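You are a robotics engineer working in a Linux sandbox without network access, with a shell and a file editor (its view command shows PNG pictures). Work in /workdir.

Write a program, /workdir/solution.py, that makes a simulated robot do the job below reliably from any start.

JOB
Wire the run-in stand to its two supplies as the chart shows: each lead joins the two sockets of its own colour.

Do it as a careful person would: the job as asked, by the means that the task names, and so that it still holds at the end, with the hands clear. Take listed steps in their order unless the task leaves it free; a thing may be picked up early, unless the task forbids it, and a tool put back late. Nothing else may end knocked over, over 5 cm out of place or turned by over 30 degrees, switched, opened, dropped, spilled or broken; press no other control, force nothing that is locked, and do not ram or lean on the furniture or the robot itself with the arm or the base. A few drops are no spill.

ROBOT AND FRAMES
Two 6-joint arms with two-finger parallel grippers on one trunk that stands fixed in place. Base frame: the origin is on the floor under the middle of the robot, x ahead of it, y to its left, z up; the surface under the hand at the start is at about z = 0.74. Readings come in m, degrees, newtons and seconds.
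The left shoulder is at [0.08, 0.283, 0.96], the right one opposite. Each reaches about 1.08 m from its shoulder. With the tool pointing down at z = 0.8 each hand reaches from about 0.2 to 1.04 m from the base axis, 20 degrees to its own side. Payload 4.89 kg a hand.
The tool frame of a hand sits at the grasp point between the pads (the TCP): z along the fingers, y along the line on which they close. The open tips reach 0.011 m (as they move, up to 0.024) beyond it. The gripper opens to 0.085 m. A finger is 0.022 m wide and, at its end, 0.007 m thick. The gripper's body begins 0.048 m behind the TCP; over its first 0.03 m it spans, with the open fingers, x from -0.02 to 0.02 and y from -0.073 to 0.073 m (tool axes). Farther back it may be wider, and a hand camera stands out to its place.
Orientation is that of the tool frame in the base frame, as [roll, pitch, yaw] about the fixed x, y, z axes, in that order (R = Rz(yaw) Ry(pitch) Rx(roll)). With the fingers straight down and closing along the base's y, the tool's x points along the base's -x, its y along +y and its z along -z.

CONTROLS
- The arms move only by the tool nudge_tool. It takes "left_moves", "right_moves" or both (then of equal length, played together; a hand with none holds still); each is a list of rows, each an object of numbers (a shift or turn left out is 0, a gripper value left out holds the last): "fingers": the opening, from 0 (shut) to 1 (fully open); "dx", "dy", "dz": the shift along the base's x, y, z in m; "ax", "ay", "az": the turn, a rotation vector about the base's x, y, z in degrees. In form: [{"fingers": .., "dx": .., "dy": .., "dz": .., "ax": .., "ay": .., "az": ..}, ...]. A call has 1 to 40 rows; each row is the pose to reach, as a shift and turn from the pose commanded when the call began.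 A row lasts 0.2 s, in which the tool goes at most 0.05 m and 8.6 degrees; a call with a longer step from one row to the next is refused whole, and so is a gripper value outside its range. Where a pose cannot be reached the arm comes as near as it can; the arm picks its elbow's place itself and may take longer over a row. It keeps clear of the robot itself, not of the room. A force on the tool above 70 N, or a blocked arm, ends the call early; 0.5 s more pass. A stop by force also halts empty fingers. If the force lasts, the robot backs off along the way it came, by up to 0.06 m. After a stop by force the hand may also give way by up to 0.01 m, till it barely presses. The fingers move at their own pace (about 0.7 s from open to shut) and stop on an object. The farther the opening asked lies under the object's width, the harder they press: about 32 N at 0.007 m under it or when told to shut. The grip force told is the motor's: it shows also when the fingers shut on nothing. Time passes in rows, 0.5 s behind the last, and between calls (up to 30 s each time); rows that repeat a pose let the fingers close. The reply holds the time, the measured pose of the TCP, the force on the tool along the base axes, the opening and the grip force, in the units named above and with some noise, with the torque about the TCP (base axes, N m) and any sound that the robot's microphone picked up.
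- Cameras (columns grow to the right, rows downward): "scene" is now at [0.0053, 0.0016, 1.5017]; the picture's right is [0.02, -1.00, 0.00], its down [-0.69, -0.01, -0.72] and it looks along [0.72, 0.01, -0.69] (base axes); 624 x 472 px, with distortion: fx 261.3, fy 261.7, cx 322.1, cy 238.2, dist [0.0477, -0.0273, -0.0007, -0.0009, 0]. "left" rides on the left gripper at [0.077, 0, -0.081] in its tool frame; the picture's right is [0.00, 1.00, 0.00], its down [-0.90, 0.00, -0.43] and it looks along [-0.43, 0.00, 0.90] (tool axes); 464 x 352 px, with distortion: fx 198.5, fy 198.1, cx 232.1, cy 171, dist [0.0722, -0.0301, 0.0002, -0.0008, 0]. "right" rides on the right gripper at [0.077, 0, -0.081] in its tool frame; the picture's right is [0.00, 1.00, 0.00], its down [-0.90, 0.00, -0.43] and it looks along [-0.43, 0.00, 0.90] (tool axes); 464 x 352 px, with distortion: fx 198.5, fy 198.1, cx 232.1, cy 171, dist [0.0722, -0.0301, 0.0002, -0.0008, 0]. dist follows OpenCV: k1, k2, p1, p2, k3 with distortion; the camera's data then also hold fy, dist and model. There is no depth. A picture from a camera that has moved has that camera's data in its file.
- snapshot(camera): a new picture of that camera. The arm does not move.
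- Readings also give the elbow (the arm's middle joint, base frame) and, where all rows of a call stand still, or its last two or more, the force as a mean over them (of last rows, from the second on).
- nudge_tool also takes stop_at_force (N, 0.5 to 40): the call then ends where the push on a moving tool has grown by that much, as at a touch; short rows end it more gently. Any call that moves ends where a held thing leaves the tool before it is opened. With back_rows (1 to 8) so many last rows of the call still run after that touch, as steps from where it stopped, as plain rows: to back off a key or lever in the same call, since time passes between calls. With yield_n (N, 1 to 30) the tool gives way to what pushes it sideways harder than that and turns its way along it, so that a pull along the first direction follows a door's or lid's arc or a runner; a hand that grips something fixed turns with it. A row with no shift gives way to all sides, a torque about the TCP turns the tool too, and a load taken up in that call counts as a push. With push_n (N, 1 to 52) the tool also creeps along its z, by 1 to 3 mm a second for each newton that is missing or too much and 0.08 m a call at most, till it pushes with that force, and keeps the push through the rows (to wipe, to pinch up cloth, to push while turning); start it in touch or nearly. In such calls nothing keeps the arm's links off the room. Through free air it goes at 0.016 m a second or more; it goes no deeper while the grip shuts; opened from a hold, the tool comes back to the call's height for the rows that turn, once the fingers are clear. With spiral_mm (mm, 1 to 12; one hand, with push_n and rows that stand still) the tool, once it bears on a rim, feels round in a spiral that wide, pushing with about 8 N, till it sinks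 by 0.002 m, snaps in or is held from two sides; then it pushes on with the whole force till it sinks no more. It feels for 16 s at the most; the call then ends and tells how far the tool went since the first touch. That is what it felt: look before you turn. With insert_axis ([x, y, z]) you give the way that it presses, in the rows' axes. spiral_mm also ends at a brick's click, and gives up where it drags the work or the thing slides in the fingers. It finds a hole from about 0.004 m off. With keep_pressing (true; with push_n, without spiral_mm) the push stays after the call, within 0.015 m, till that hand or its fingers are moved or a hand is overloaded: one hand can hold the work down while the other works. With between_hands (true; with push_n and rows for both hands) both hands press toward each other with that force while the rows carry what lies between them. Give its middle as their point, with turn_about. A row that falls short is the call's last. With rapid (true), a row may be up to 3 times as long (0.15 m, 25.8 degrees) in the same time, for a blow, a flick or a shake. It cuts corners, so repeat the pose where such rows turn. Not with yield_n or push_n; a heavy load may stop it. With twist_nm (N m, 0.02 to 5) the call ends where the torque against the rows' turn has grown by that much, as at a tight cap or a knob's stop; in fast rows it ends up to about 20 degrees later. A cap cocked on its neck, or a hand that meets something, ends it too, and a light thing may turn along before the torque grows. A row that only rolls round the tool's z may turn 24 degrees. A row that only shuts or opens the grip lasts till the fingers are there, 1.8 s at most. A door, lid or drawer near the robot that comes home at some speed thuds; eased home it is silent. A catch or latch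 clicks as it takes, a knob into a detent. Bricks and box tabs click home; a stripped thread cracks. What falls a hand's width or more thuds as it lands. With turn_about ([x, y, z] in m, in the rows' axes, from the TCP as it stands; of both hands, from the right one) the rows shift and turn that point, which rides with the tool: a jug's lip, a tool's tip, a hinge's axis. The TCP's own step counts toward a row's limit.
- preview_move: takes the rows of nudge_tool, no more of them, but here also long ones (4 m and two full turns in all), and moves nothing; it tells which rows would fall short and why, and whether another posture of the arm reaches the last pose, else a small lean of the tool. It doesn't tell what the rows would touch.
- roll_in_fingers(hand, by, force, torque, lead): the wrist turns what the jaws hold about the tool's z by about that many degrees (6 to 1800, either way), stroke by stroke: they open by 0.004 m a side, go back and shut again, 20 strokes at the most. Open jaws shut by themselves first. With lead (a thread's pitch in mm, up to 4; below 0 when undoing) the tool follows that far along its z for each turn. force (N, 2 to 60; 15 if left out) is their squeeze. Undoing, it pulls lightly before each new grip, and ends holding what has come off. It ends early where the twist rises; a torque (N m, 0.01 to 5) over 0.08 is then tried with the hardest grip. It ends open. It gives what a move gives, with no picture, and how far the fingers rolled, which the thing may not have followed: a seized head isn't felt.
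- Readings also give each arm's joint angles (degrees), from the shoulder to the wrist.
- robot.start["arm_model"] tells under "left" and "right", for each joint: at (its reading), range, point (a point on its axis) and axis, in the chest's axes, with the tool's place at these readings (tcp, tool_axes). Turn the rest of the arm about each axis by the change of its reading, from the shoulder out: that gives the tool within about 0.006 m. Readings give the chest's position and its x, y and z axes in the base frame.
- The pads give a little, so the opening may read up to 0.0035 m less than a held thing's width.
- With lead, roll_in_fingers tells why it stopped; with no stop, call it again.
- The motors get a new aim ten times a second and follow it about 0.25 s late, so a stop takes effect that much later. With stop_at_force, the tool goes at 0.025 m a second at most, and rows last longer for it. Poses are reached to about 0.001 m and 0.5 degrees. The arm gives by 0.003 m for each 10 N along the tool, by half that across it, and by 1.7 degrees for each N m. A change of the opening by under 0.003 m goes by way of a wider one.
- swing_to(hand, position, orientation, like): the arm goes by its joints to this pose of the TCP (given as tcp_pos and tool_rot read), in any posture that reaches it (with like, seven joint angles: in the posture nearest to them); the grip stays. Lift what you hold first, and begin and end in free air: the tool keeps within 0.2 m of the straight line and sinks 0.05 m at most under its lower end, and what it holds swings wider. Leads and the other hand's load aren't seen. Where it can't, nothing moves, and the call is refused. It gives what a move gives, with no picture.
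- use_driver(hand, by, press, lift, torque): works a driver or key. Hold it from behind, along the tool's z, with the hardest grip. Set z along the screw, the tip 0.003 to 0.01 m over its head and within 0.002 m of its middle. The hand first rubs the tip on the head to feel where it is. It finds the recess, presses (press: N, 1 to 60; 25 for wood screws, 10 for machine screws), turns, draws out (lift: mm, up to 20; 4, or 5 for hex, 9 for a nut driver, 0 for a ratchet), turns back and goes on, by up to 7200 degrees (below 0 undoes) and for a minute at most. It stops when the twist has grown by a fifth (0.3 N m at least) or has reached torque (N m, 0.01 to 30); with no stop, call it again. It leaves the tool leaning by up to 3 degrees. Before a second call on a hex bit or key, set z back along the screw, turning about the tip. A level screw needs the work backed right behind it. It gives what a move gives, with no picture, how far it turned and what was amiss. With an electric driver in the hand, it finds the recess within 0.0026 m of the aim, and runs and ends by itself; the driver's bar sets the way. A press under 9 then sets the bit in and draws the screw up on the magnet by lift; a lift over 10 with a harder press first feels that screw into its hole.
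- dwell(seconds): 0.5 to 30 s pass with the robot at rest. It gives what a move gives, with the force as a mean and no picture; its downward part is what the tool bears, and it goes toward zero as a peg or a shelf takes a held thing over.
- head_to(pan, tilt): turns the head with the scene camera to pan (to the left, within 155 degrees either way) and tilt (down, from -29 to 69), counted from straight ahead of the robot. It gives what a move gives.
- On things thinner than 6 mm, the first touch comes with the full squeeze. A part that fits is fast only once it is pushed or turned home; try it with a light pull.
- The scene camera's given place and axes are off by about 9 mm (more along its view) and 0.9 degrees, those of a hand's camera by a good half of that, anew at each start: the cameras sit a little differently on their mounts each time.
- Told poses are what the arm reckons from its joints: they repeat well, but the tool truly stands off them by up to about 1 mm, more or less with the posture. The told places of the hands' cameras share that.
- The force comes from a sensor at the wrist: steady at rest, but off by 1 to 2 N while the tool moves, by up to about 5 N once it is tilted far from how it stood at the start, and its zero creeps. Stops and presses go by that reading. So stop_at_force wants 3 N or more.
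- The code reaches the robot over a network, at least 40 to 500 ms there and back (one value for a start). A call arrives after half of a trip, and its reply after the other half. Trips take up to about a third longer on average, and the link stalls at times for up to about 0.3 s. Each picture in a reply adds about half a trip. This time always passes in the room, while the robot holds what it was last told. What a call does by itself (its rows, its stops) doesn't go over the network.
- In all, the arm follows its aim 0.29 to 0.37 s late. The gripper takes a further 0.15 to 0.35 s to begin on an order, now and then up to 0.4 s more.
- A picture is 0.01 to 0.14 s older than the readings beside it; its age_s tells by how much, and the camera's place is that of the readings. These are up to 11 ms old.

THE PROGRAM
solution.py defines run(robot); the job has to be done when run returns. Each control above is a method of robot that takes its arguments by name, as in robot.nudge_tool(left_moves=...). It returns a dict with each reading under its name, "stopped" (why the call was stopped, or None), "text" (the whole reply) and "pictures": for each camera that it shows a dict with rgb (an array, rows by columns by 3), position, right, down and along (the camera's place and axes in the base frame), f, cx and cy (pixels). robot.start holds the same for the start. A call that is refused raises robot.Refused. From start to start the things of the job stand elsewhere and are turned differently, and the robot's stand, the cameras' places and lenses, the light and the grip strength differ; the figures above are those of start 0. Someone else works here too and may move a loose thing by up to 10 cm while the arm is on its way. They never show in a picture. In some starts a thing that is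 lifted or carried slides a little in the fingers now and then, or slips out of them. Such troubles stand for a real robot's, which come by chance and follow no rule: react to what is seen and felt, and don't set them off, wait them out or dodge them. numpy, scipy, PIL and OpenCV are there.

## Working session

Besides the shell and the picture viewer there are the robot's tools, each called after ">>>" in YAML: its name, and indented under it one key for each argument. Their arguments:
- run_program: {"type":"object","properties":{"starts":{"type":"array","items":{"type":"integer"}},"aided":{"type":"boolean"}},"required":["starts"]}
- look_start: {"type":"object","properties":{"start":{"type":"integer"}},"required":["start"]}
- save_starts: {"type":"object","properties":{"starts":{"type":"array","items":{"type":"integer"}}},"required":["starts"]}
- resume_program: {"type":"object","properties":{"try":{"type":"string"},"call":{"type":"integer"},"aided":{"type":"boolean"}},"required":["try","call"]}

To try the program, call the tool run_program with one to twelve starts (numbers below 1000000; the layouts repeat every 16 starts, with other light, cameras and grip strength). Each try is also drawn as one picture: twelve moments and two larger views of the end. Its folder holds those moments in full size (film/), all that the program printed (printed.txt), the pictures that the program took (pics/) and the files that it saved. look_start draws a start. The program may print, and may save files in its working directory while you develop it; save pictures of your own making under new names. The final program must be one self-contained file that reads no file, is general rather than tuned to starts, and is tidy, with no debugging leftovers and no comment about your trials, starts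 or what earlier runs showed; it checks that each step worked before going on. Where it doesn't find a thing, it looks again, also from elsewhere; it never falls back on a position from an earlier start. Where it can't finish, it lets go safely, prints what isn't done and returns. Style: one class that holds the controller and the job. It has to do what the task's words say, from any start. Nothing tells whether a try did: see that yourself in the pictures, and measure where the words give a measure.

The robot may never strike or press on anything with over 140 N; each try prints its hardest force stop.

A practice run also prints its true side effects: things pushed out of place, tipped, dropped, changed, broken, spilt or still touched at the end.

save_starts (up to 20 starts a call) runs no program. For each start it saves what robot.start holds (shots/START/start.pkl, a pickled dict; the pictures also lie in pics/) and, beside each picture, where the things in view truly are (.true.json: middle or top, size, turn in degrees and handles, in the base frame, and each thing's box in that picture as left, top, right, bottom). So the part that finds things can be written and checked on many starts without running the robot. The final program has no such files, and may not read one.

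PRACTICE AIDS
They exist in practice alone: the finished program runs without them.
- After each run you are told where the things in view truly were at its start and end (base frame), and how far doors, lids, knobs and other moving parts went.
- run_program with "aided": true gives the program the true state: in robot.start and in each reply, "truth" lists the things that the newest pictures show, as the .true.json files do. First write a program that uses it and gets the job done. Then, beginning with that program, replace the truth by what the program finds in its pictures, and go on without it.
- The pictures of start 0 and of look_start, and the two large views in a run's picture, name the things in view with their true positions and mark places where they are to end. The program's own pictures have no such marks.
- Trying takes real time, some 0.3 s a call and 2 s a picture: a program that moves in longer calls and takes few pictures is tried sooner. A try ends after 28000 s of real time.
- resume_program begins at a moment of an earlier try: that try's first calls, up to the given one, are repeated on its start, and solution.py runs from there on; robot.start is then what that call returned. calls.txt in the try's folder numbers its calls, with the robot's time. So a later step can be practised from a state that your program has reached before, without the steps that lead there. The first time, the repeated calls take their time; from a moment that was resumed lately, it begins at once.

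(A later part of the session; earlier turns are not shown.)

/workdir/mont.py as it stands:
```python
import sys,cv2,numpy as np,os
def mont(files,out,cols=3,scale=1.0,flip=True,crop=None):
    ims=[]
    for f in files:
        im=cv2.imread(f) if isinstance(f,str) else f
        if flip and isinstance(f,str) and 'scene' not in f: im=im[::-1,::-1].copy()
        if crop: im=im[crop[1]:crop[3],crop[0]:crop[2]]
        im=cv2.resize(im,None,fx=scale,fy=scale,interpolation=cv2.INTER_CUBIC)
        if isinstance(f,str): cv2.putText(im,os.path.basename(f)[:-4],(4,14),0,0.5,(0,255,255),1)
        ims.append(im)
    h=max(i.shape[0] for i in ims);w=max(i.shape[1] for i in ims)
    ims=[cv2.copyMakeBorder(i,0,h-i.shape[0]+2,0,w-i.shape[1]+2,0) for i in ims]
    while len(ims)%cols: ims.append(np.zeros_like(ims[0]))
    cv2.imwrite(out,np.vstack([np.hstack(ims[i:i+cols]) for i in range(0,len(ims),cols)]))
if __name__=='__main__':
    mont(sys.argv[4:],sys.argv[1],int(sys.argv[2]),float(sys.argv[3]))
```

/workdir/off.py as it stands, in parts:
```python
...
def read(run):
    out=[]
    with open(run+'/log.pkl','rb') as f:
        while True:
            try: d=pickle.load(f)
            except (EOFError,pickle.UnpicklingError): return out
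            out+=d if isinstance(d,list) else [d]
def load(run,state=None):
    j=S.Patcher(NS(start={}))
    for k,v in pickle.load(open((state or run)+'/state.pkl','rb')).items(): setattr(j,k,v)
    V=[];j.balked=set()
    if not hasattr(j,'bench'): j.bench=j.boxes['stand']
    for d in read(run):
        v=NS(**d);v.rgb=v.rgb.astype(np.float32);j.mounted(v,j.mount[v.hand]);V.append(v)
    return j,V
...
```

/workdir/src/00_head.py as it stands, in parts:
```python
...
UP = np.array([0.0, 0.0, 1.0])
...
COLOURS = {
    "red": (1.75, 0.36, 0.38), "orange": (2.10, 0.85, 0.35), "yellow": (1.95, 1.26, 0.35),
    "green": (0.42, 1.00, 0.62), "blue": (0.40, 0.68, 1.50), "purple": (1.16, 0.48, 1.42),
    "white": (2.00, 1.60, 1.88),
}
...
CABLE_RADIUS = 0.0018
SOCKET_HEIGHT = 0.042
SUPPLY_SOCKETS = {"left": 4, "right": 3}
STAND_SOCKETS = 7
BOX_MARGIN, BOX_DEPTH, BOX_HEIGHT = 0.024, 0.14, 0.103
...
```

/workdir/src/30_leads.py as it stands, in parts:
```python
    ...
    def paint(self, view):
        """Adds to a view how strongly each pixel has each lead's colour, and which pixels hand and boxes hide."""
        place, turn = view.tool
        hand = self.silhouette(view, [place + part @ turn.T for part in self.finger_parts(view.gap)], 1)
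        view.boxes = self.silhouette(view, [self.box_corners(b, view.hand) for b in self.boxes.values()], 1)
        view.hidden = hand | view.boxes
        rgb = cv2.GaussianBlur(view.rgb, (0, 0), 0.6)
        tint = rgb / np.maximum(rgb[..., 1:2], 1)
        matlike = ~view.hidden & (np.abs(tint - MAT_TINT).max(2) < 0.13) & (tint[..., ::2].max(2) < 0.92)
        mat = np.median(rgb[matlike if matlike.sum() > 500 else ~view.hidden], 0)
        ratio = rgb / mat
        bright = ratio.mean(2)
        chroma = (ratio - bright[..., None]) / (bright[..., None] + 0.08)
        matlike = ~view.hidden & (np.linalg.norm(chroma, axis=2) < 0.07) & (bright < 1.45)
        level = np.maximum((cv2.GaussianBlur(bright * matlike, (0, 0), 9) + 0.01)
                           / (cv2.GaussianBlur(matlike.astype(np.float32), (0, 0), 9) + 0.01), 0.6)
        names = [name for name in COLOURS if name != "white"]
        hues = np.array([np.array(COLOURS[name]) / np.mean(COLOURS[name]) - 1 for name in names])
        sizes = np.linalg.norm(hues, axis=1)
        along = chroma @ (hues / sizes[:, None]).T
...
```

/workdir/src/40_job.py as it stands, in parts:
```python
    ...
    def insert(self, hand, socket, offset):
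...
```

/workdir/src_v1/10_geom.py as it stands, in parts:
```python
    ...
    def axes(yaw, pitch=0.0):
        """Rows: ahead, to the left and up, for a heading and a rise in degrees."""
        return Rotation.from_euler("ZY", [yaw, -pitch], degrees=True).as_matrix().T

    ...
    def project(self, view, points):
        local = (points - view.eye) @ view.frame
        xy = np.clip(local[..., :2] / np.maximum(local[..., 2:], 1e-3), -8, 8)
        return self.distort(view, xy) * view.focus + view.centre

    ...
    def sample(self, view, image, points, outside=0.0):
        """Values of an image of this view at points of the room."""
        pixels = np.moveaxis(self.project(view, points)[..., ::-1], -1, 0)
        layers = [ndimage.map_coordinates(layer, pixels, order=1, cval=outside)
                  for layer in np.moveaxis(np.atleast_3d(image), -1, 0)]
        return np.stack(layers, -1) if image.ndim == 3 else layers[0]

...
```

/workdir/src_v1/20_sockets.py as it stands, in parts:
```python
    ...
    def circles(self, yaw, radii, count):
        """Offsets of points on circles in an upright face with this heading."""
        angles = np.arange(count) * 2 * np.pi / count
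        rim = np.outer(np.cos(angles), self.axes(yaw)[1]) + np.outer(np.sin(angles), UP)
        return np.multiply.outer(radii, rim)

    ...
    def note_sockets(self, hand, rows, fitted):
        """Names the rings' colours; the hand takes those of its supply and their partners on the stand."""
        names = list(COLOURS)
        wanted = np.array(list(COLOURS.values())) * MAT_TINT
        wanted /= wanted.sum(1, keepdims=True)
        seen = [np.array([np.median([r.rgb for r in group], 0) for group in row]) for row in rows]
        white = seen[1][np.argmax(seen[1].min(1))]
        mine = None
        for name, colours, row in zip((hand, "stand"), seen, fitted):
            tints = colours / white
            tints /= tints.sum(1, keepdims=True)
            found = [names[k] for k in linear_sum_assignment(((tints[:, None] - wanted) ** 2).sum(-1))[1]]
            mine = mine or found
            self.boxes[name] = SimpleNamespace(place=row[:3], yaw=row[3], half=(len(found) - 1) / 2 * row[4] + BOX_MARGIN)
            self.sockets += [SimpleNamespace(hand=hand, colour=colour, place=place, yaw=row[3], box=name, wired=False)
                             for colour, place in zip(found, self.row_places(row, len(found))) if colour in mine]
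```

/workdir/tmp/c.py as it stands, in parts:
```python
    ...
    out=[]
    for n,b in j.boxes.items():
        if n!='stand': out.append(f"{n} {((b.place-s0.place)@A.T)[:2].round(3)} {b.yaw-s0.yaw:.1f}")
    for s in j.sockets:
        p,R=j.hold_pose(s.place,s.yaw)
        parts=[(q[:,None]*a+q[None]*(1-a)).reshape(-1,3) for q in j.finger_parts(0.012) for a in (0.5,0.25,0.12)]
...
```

View /workdir/tmp/a.png

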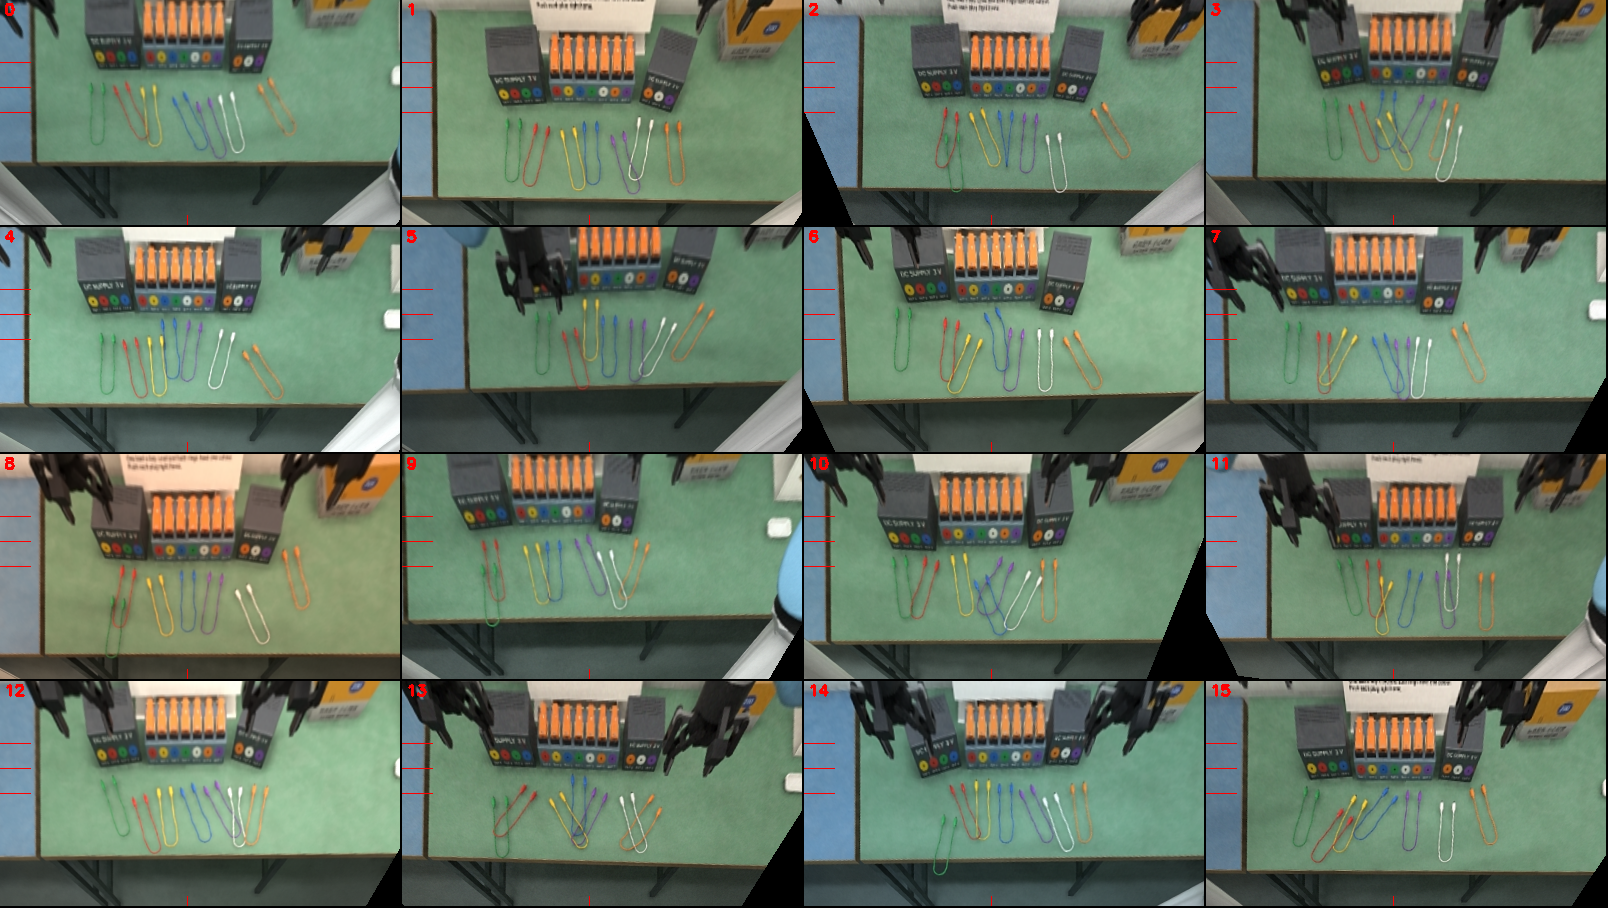

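```bash
cd /workdir && python3 - <<'E'
p='src/20_sockets.py';s=open(p).read()
s=s.replace('''            self.boxes[name] = SimpleNamespace(place=row[:3], yaw=row[3], half=(len(found) - 1) / 2 * row[4] + BOX_MARGIN)
''','''            self.boxes[name] = SimpleNamespace(place=row[:3], yaw=row[3], spacing=row[4], colours=found,
                                               half=(len(found) - 1) / 2 * row[4] + BOX_MARGIN)
''')
s+='''
    def ring_match(self, view, box, moves, slack):
        """How well the rings' upper edges show where these moves (ahead, left, turn) would put a box."""
        angles = np.radians(np.arange(-30, 211, 15))
        rim = np.multiply.outer([RING_RADIUS - slack, RING_RADIUS + slack], np.c_[np.cos(angles), np.sin(angles)])
        turns = np.radians(box.yaw + moves[:, 2])
        left = np.c_[-np.sin(turns), np.cos(turns), 0 * turns][:, None, None]
        middles = (box.place + moves[:, :2] @ self.axes(box.yaw)[:2])[:, None, None]
        scores = []
        for k, colour in enumerate(box.colours):
            across = ((len(box.colours) - 1) / 2 - k) * box.spacing
            layer = np.where(view.fingers, np.nan, view.colours[colour])
            seen = self.sample(view, layer, middles + (across + rim[..., :1]) * left + rim[..., 1:] * UP, np.nan)
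            scores.append(np.nan_to_num(np.clip(seen[:, 0] - seen[:, 1], -0.5, 0.5)).mean(1) * 2)
        return np.sum(scores, 0)

    def box_move(self, view, box, reach):
        """The move within this reach that best explains a box's rings, and how many rings' worth bear it out."""
        best = np.zeros(3)
        for span, step, turn, slack in ((reach, 0.004, 8, 0.004), (0.005, 0.001, 3, 0.002), (0.0012, 0.0003, 0.7, 0.0012)):
            shifts = np.arange(-span, span + step / 2, step)
            moves = best + np.stack(np.meshgrid(shifts, shifts, np.arange(-3, 4) * turn), -1).reshape(-1, 3)
            scores = self.ring_match(view, box, moves, slack)
            best = moves[scores.argmax()]
        return best, scores.max()
'''
open(p,'w').write(s)
p='src/00_head.py';s=open(p).read()
s=s.replace("SOCKET_HEIGHT = 0.042\n","SOCKET_HEIGHT, RING_RADIUS = 0.042, 0.0158\n")
open(p,'w').write(s)
p='off.py';s=open(p).read()
s=s.replace("    V=[];","""    for n,b in j.boxes.items():
        if not hasattr(b,'colours'):
            b.colours=dict(left='yellow red green blue',right='orange white purple',stand='red yellow blue green white orange purple')[n].split();b.spacing=(b.half-0.024)*2/(len(b.colours)-1)
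    V=[];""")
open(p,'w').write(s)
E
cat > tmp/b.py <<'E'
import sys,time;sys.path.insert(0,'/workdir')
from off import *
for run in sys.argv[1:]:
    j,V=load('runs/'+run)
    v=[v for v in V if v.tag.startswith('survey')][3];R=[]
    for v in V:
        if not v.tag.startswith('held_offset'): continue
        j.paint(v)
        s=min((s for s in j.sockets if s.hand==v.hand),key=lambda s:np.linalg.norm(s.place-0.065*j.axes(s.yaw)[0]-v.tool[0]))
        b=j.boxes[s.box];t0=time.time();m,sc=j.box_move(v,b,0.02);t=time.time()-t0
        arm=(s.place-b.place)@j.axes(b.yaw)[1]
        print(run[4:],v.call,v.hand[0],s.colour,s.box,'at socket',np.round([1000*(m[0]-np.radians(m[2])*arm),1000*m[1]],1),round(m[2],1),round(sc,2),round(j.ring_match(v,b,np.zeros((1,3)),0.0012)[0],2))
print(t)
E
python3 tmp/b.py 011_start7 010_start8 010_start25
```

```text
start7 48 r orange right at socket [1.2 0.3] -1.4 0.84 0.77
start7 64 r orange stand at socket [-0.1 -0.1] 0.0 3.55 3.55
start7 119 r white right at socket [-12.8  -6.6] 17.6 0.39 0.18
start7 135 r white stand at socket [-0.4 -0.3] 0.0 3.93 3.82
start7 190 r purple right at socket [ 2.3 -6.7] 20.3 0.78 0.52
start7 206 r purple stand at socket [1.  1.3] 0.0 3.36 3.25
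start7 247 r purple stand at socket [-0.   0.3] 0.0 3.26 3.24
start7 276 l green left at socket [-3.2  0.6] -0.7 1.12 0.93
start7 292 l green stand at socket [0.6 1.9] -0.7 3.45 3.4
start8 44 r purple stand at socket [0.7 1. ] 0.0 3.3 3.2
start8 59 r purple right at socket [-0.9  1.3] 0.6 0.69 0.55
start8 95 r orange right at socket [ 2.5 -1.1] -2.0 0.64 0.41
start8 111 r orange stand at socket [-0.8 -0.8] 0.0 3.17 3.2
start8 147 r white right at socket [-17.8   8.3] -19.7 0.37 0.11
start8 162 r white stand at socket [-1.6  0.2] -0.7 3.29 3.19
start8 182 l yellow stand at socket [-0.4  0.1] 0.0 2.75 2.73
start8 197 l yellow left at socket [0.9 1.1] -0.7 1.44 1.33
start8 267 l blue stand at socket [-0.6 -1.2] 0.7 3.32 3.29
start8 282 l blue left at socket [1.3 0.7] 0.0 1.78 1.67
start8 352 l green left at socket [1.5 1.7] 0.7 1.19 0.96
start8 368 l green stand at socket [-0.1 -0.3] 0.0 3.53 3.51
start8 404 l red left at socket [-1.7 -1.6] 1.7 0.74 0.64
start8 419 l red stand at socket [-0.1 -0.2] 0.0 2.51 2.43
start25 46 r purple stand at socket [0.9 1. ] 0.0 3.85 3.77
start25 81 r purple stand at socket [0.6 0.9] 0.0 3.81 3.75
start25 96 r purple right at socket [ 1.1 15.2] -7.3 0.67 0.04
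start25 131 r purple right at socket [11.8 11.6] -3.0 0.73 0.02
0.022324800491333008
```

```bash
cd /workdir && python3 - <<'E'
p='src/20_sockets.py';s=open(p).read()
s=s.replace('''            layer = np.where(view.fingers, np.nan, view.colours[colour])
            seen = self.sample(view, layer, middles + (across + rim[..., :1]) * left + rim[..., 1:] * UP, np.nan)
            scores.append(np.nan_to_num(np.clip(seen[:, 0] - seen[:, 1], -0.5, 0.5)).mean(1) * 2)
''','''            layers = np.dstack([view.ratio, np.where(view.fingers, np.nan, view.colours[colour])])
            seen = self.sample(view, layers, middles + (across + rim[..., :1]) * left + rim[..., 1:] * UP, np.nan)
            inner, outer = seen[:, 0], seen[:, 1]
            edge = np.linalg.norm((inner - outer)[..., :3], axis=-1) / np.linalg.norm(np.array(COLOURS[colour]) - 0.5)
            scores.append(np.nan_to_num(edge * np.minimum(inner[..., 3] / 0.5, 1) * (outer[..., 3] >= 0)).mean(1))
''')
open(p,'w').write(s)
p='src/30_leads.py';s=open(p).read()
s=s.replace("        ratio = rgb / mat\n","        view.ratio = ratio = rgb / mat\n")
open(p,'w').write(s)
E
python3 tmp/b.py 011_start7 010_start8 010_start25
cat > tmp/r.py <<'E'
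import sys,time;sys.path.insert(0,'/workdir')
from off import *
from mont import mont
j,V=load('runs/011_start7');ims=[]
for v in V:
    if v.tag.startswith('held_offset') and v.call in (119,135,190):
        im=cv2.resize(v.rgb[:,:,::-1].astype(np.uint8),None,fx=2,fy=2)
        for s in j.sockets:
            for p in j.project(v,s.place+j.circles(s.yaw,[0.0158],24)[0]): cv2.circle(im,tuple(np.round((p+.5)*2-.5).astype(int)),1,(0,0,0),-1)
        ims.append(im[::-1,::-1][100:450])
mont(ims,'tmp/a.png',1,1.0)
E
python3 tmp/r.py
```

```text
start7 48 r orange right at socket [ 1.2 -0. ] -1.3 0.41 0.39
start7 64 r orange stand at socket [-0.   0.3] 0.0 1.58 1.54
start7 119 r white right at socket [-8.8 -6.7] 16.9 0.25 0.07
start7 135 r white stand at socket [-0.   0.3] 0.0 1.51 1.5
start7 190 r purple right at socket [-18.  -9.] 5.7 0.49 0.23
start7 206 r purple stand at socket [0.7 1. ] 0.0 1.52 1.41
start7 247 r purple stand at socket [0.3 0.6] 0.0 1.45 1.43
start7 276 l green left at socket [-16.9   1.4] -10.3 0.43 0.46
start7 292 l green stand at socket [-14.7   9.7] -9.4 0.9 1.23
start8 44 r purple stand at socket [0.1 0.4] 0.0 1.46 1.43
start8 59 r purple right at socket [-40.9   6. ] -25.4 0.39 0.31
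start8 95 r orange right at socket [-17.6  10.9] -3.7 0.44 0.23
start8 111 r orange stand at socket [0.6 0.9] 0.0 1.5 1.48
start8 147 r white right at socket [1.2 2.4] -30.7 0.3 0.04
start8 162 r white stand at socket [-0. -0.] 0.0 1.42 1.42
start8 182 l yellow stand at socket [-0. -0.] 0.0 1.24 1.24
start8 197 l yellow left at socket [1. 1.] -0.7 0.73 0.66
start8 267 l blue stand at socket [-0.  -0.7] 0.0 1.25 1.21
start8 282 l blue left at socket [0.7 1. ] 0.0 1.0 0.93
start8 352 l green left at socket [-16.6   9.3] -15.4 0.53 0.57
start8 368 l green stand at socket [-11.8   9.3] -8.0 1.19 1.31
start8 404 l red left at socket [-11.7  10.6] -10.1 0.83 0.33
start8 419 l red stand at socket [-42.7  12. ] 9.4 1.14 1.09
start25 46 r purple stand at socket [0.6 0.3] 0.0 1.86 1.85
start25 81 r purple stand at socket [0.3 0.3] 0.0 1.84 1.83
start25 96 r purple right at socket [ 3.7 16.2] -7.1 0.38 0.09
start25 131 r purple right at socket [12.  11.4] -3.0 0.34 0.07
0.05576443672180176
```

View /workdir/tmp/a.png

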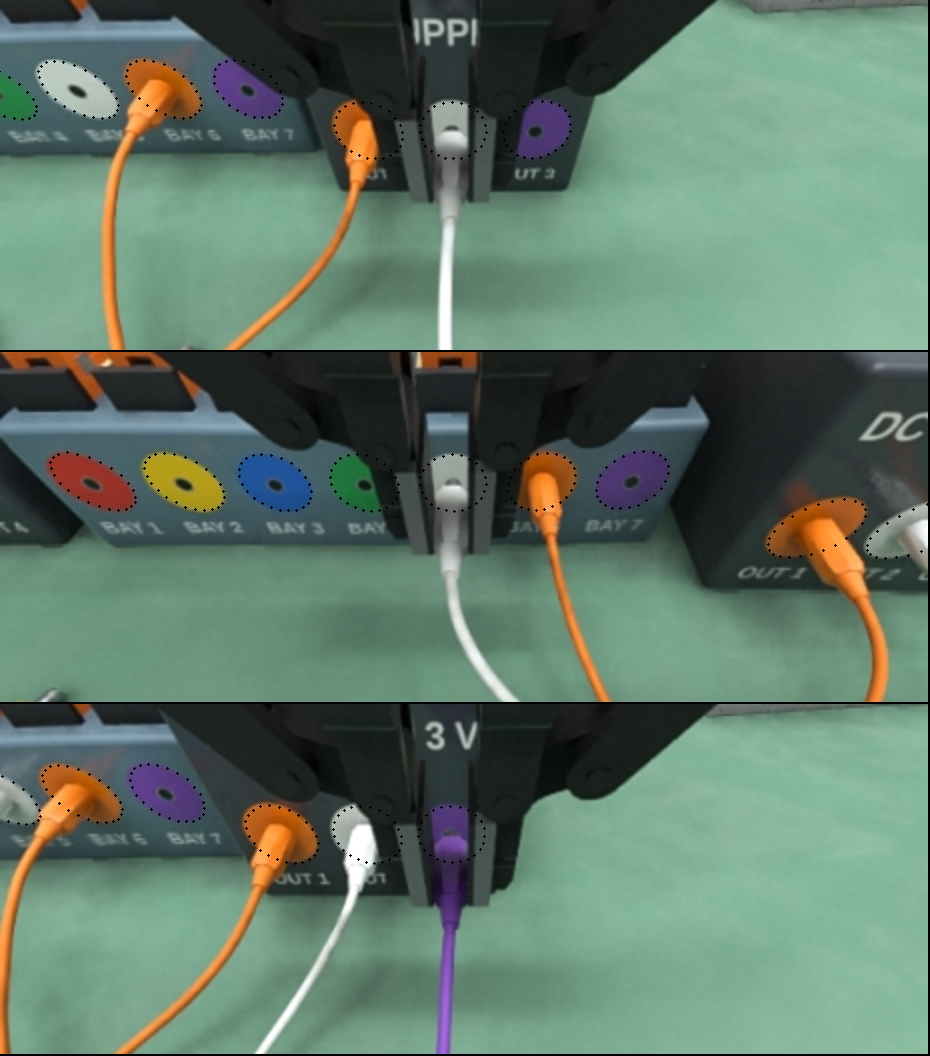

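```bash
cd /workdir && python3 - <<'E'
p='src/20_sockets.py';s=open(p).read()
s=s.replace('''np.minimum(inner[..., 3] / 0.5, 1) * (outer[..., 3] >= 0)).mean(1))''','''np.clip((inner - outer)[..., 3] / 0.3, 0, 1)).mean(1))''')
open(p,'w').write(s)
E
cat > tmp/b.py <<'E'
import sys,time;sys.path.insert(0,'/workdir')
from off import *
for run in sys.argv[1:]:
    j,V=load('runs/'+run)
    for v in V:
        p=(v.eye-j.bench.place)@j.axes(j.bench.yaw).T
        if not (v.tag.startswith('look_down') and abs(p[0]+0.14)<0.01 and abs(abs(p[1])-0.38)<0.01): continue
        j.paint(v);b=j.boxes[v.hand];t0=time.time();m,sc=j.box_move(v,b,0.12);t=time.time()-t0
        print(run[4:],v.call,v.hand[0],np.round(m*[1000,1000,1],1),round(sc,2),round(j.ring_match(v,b,np.zeros((1,3)),0.0012)[0],2))
print(t)
E
python3 tmp/b.py 011_start7 011_start3 011_start10
```

```text
start7 38 r [0. 1. 0.] 0.48 0.42
start7 77 r [0.7 1.7 0. ] 0.48 0.38
start7 109 r [0.7 1.7 0. ] 0.48 0.37
start7 148 r [0.7 1.1 0. ] 0.47 0.38
start7 180 r [0.7 1.4 0. ] 0.46 0.37
start7 236 r [ -7.    6.4 -15.3] 0.37 0.02
start7 266 l [ 0.3 -1.3  0. ] 0.65 0.55
start7 305 l [ 0.3 -1.   0. ] 0.62 0.58
start3 38 r [0.  0.3 0.7] 0.36 0.35
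start3 76 r [0.  0.  0.7] 0.35 0.35
start3 108 r [0.  0.3 0. ] 0.35 0.35
start3 147 r [0.3 0.7 0.7] 0.37 0.35
start3 156 l [-0.7 -0.3  0. ] 0.73 0.66
start3 195 l [-0.7 -0.6  0. ] 0.71 0.64
start3 228 l [-0.7 -1.   0. ] 0.69 0.6
start3 267 l [-0.7 -0.3  0. ] 0.68 0.62
start3 300 l [-1.  -0.6 -0.7] 0.7 0.62
start10 40 r [ 1.  -0.3  0. ] 0.81 0.66
start10 78 r [ 1.  -0.3  0. ] 0.79 0.69
start10 111 r [ 0.7 -0.6  0. ] 0.81 0.73
start10 150 r [ 1.  -0.7  0. ] 0.78 0.57
start10 159 l [ 0.3 -1.  -0.7] 0.75 0.67
start10 198 l [ 0. -1.  0.] 0.69 0.6
start10 236 l [ 0.6 -1.   0. ] 0.67 0.57
start10 268 l [ 0. -1.  0.] 0.7 0.62
start10 300 l [ 0.3 -1.3  0. ] 0.67 0.6
0.7625331878662109
```

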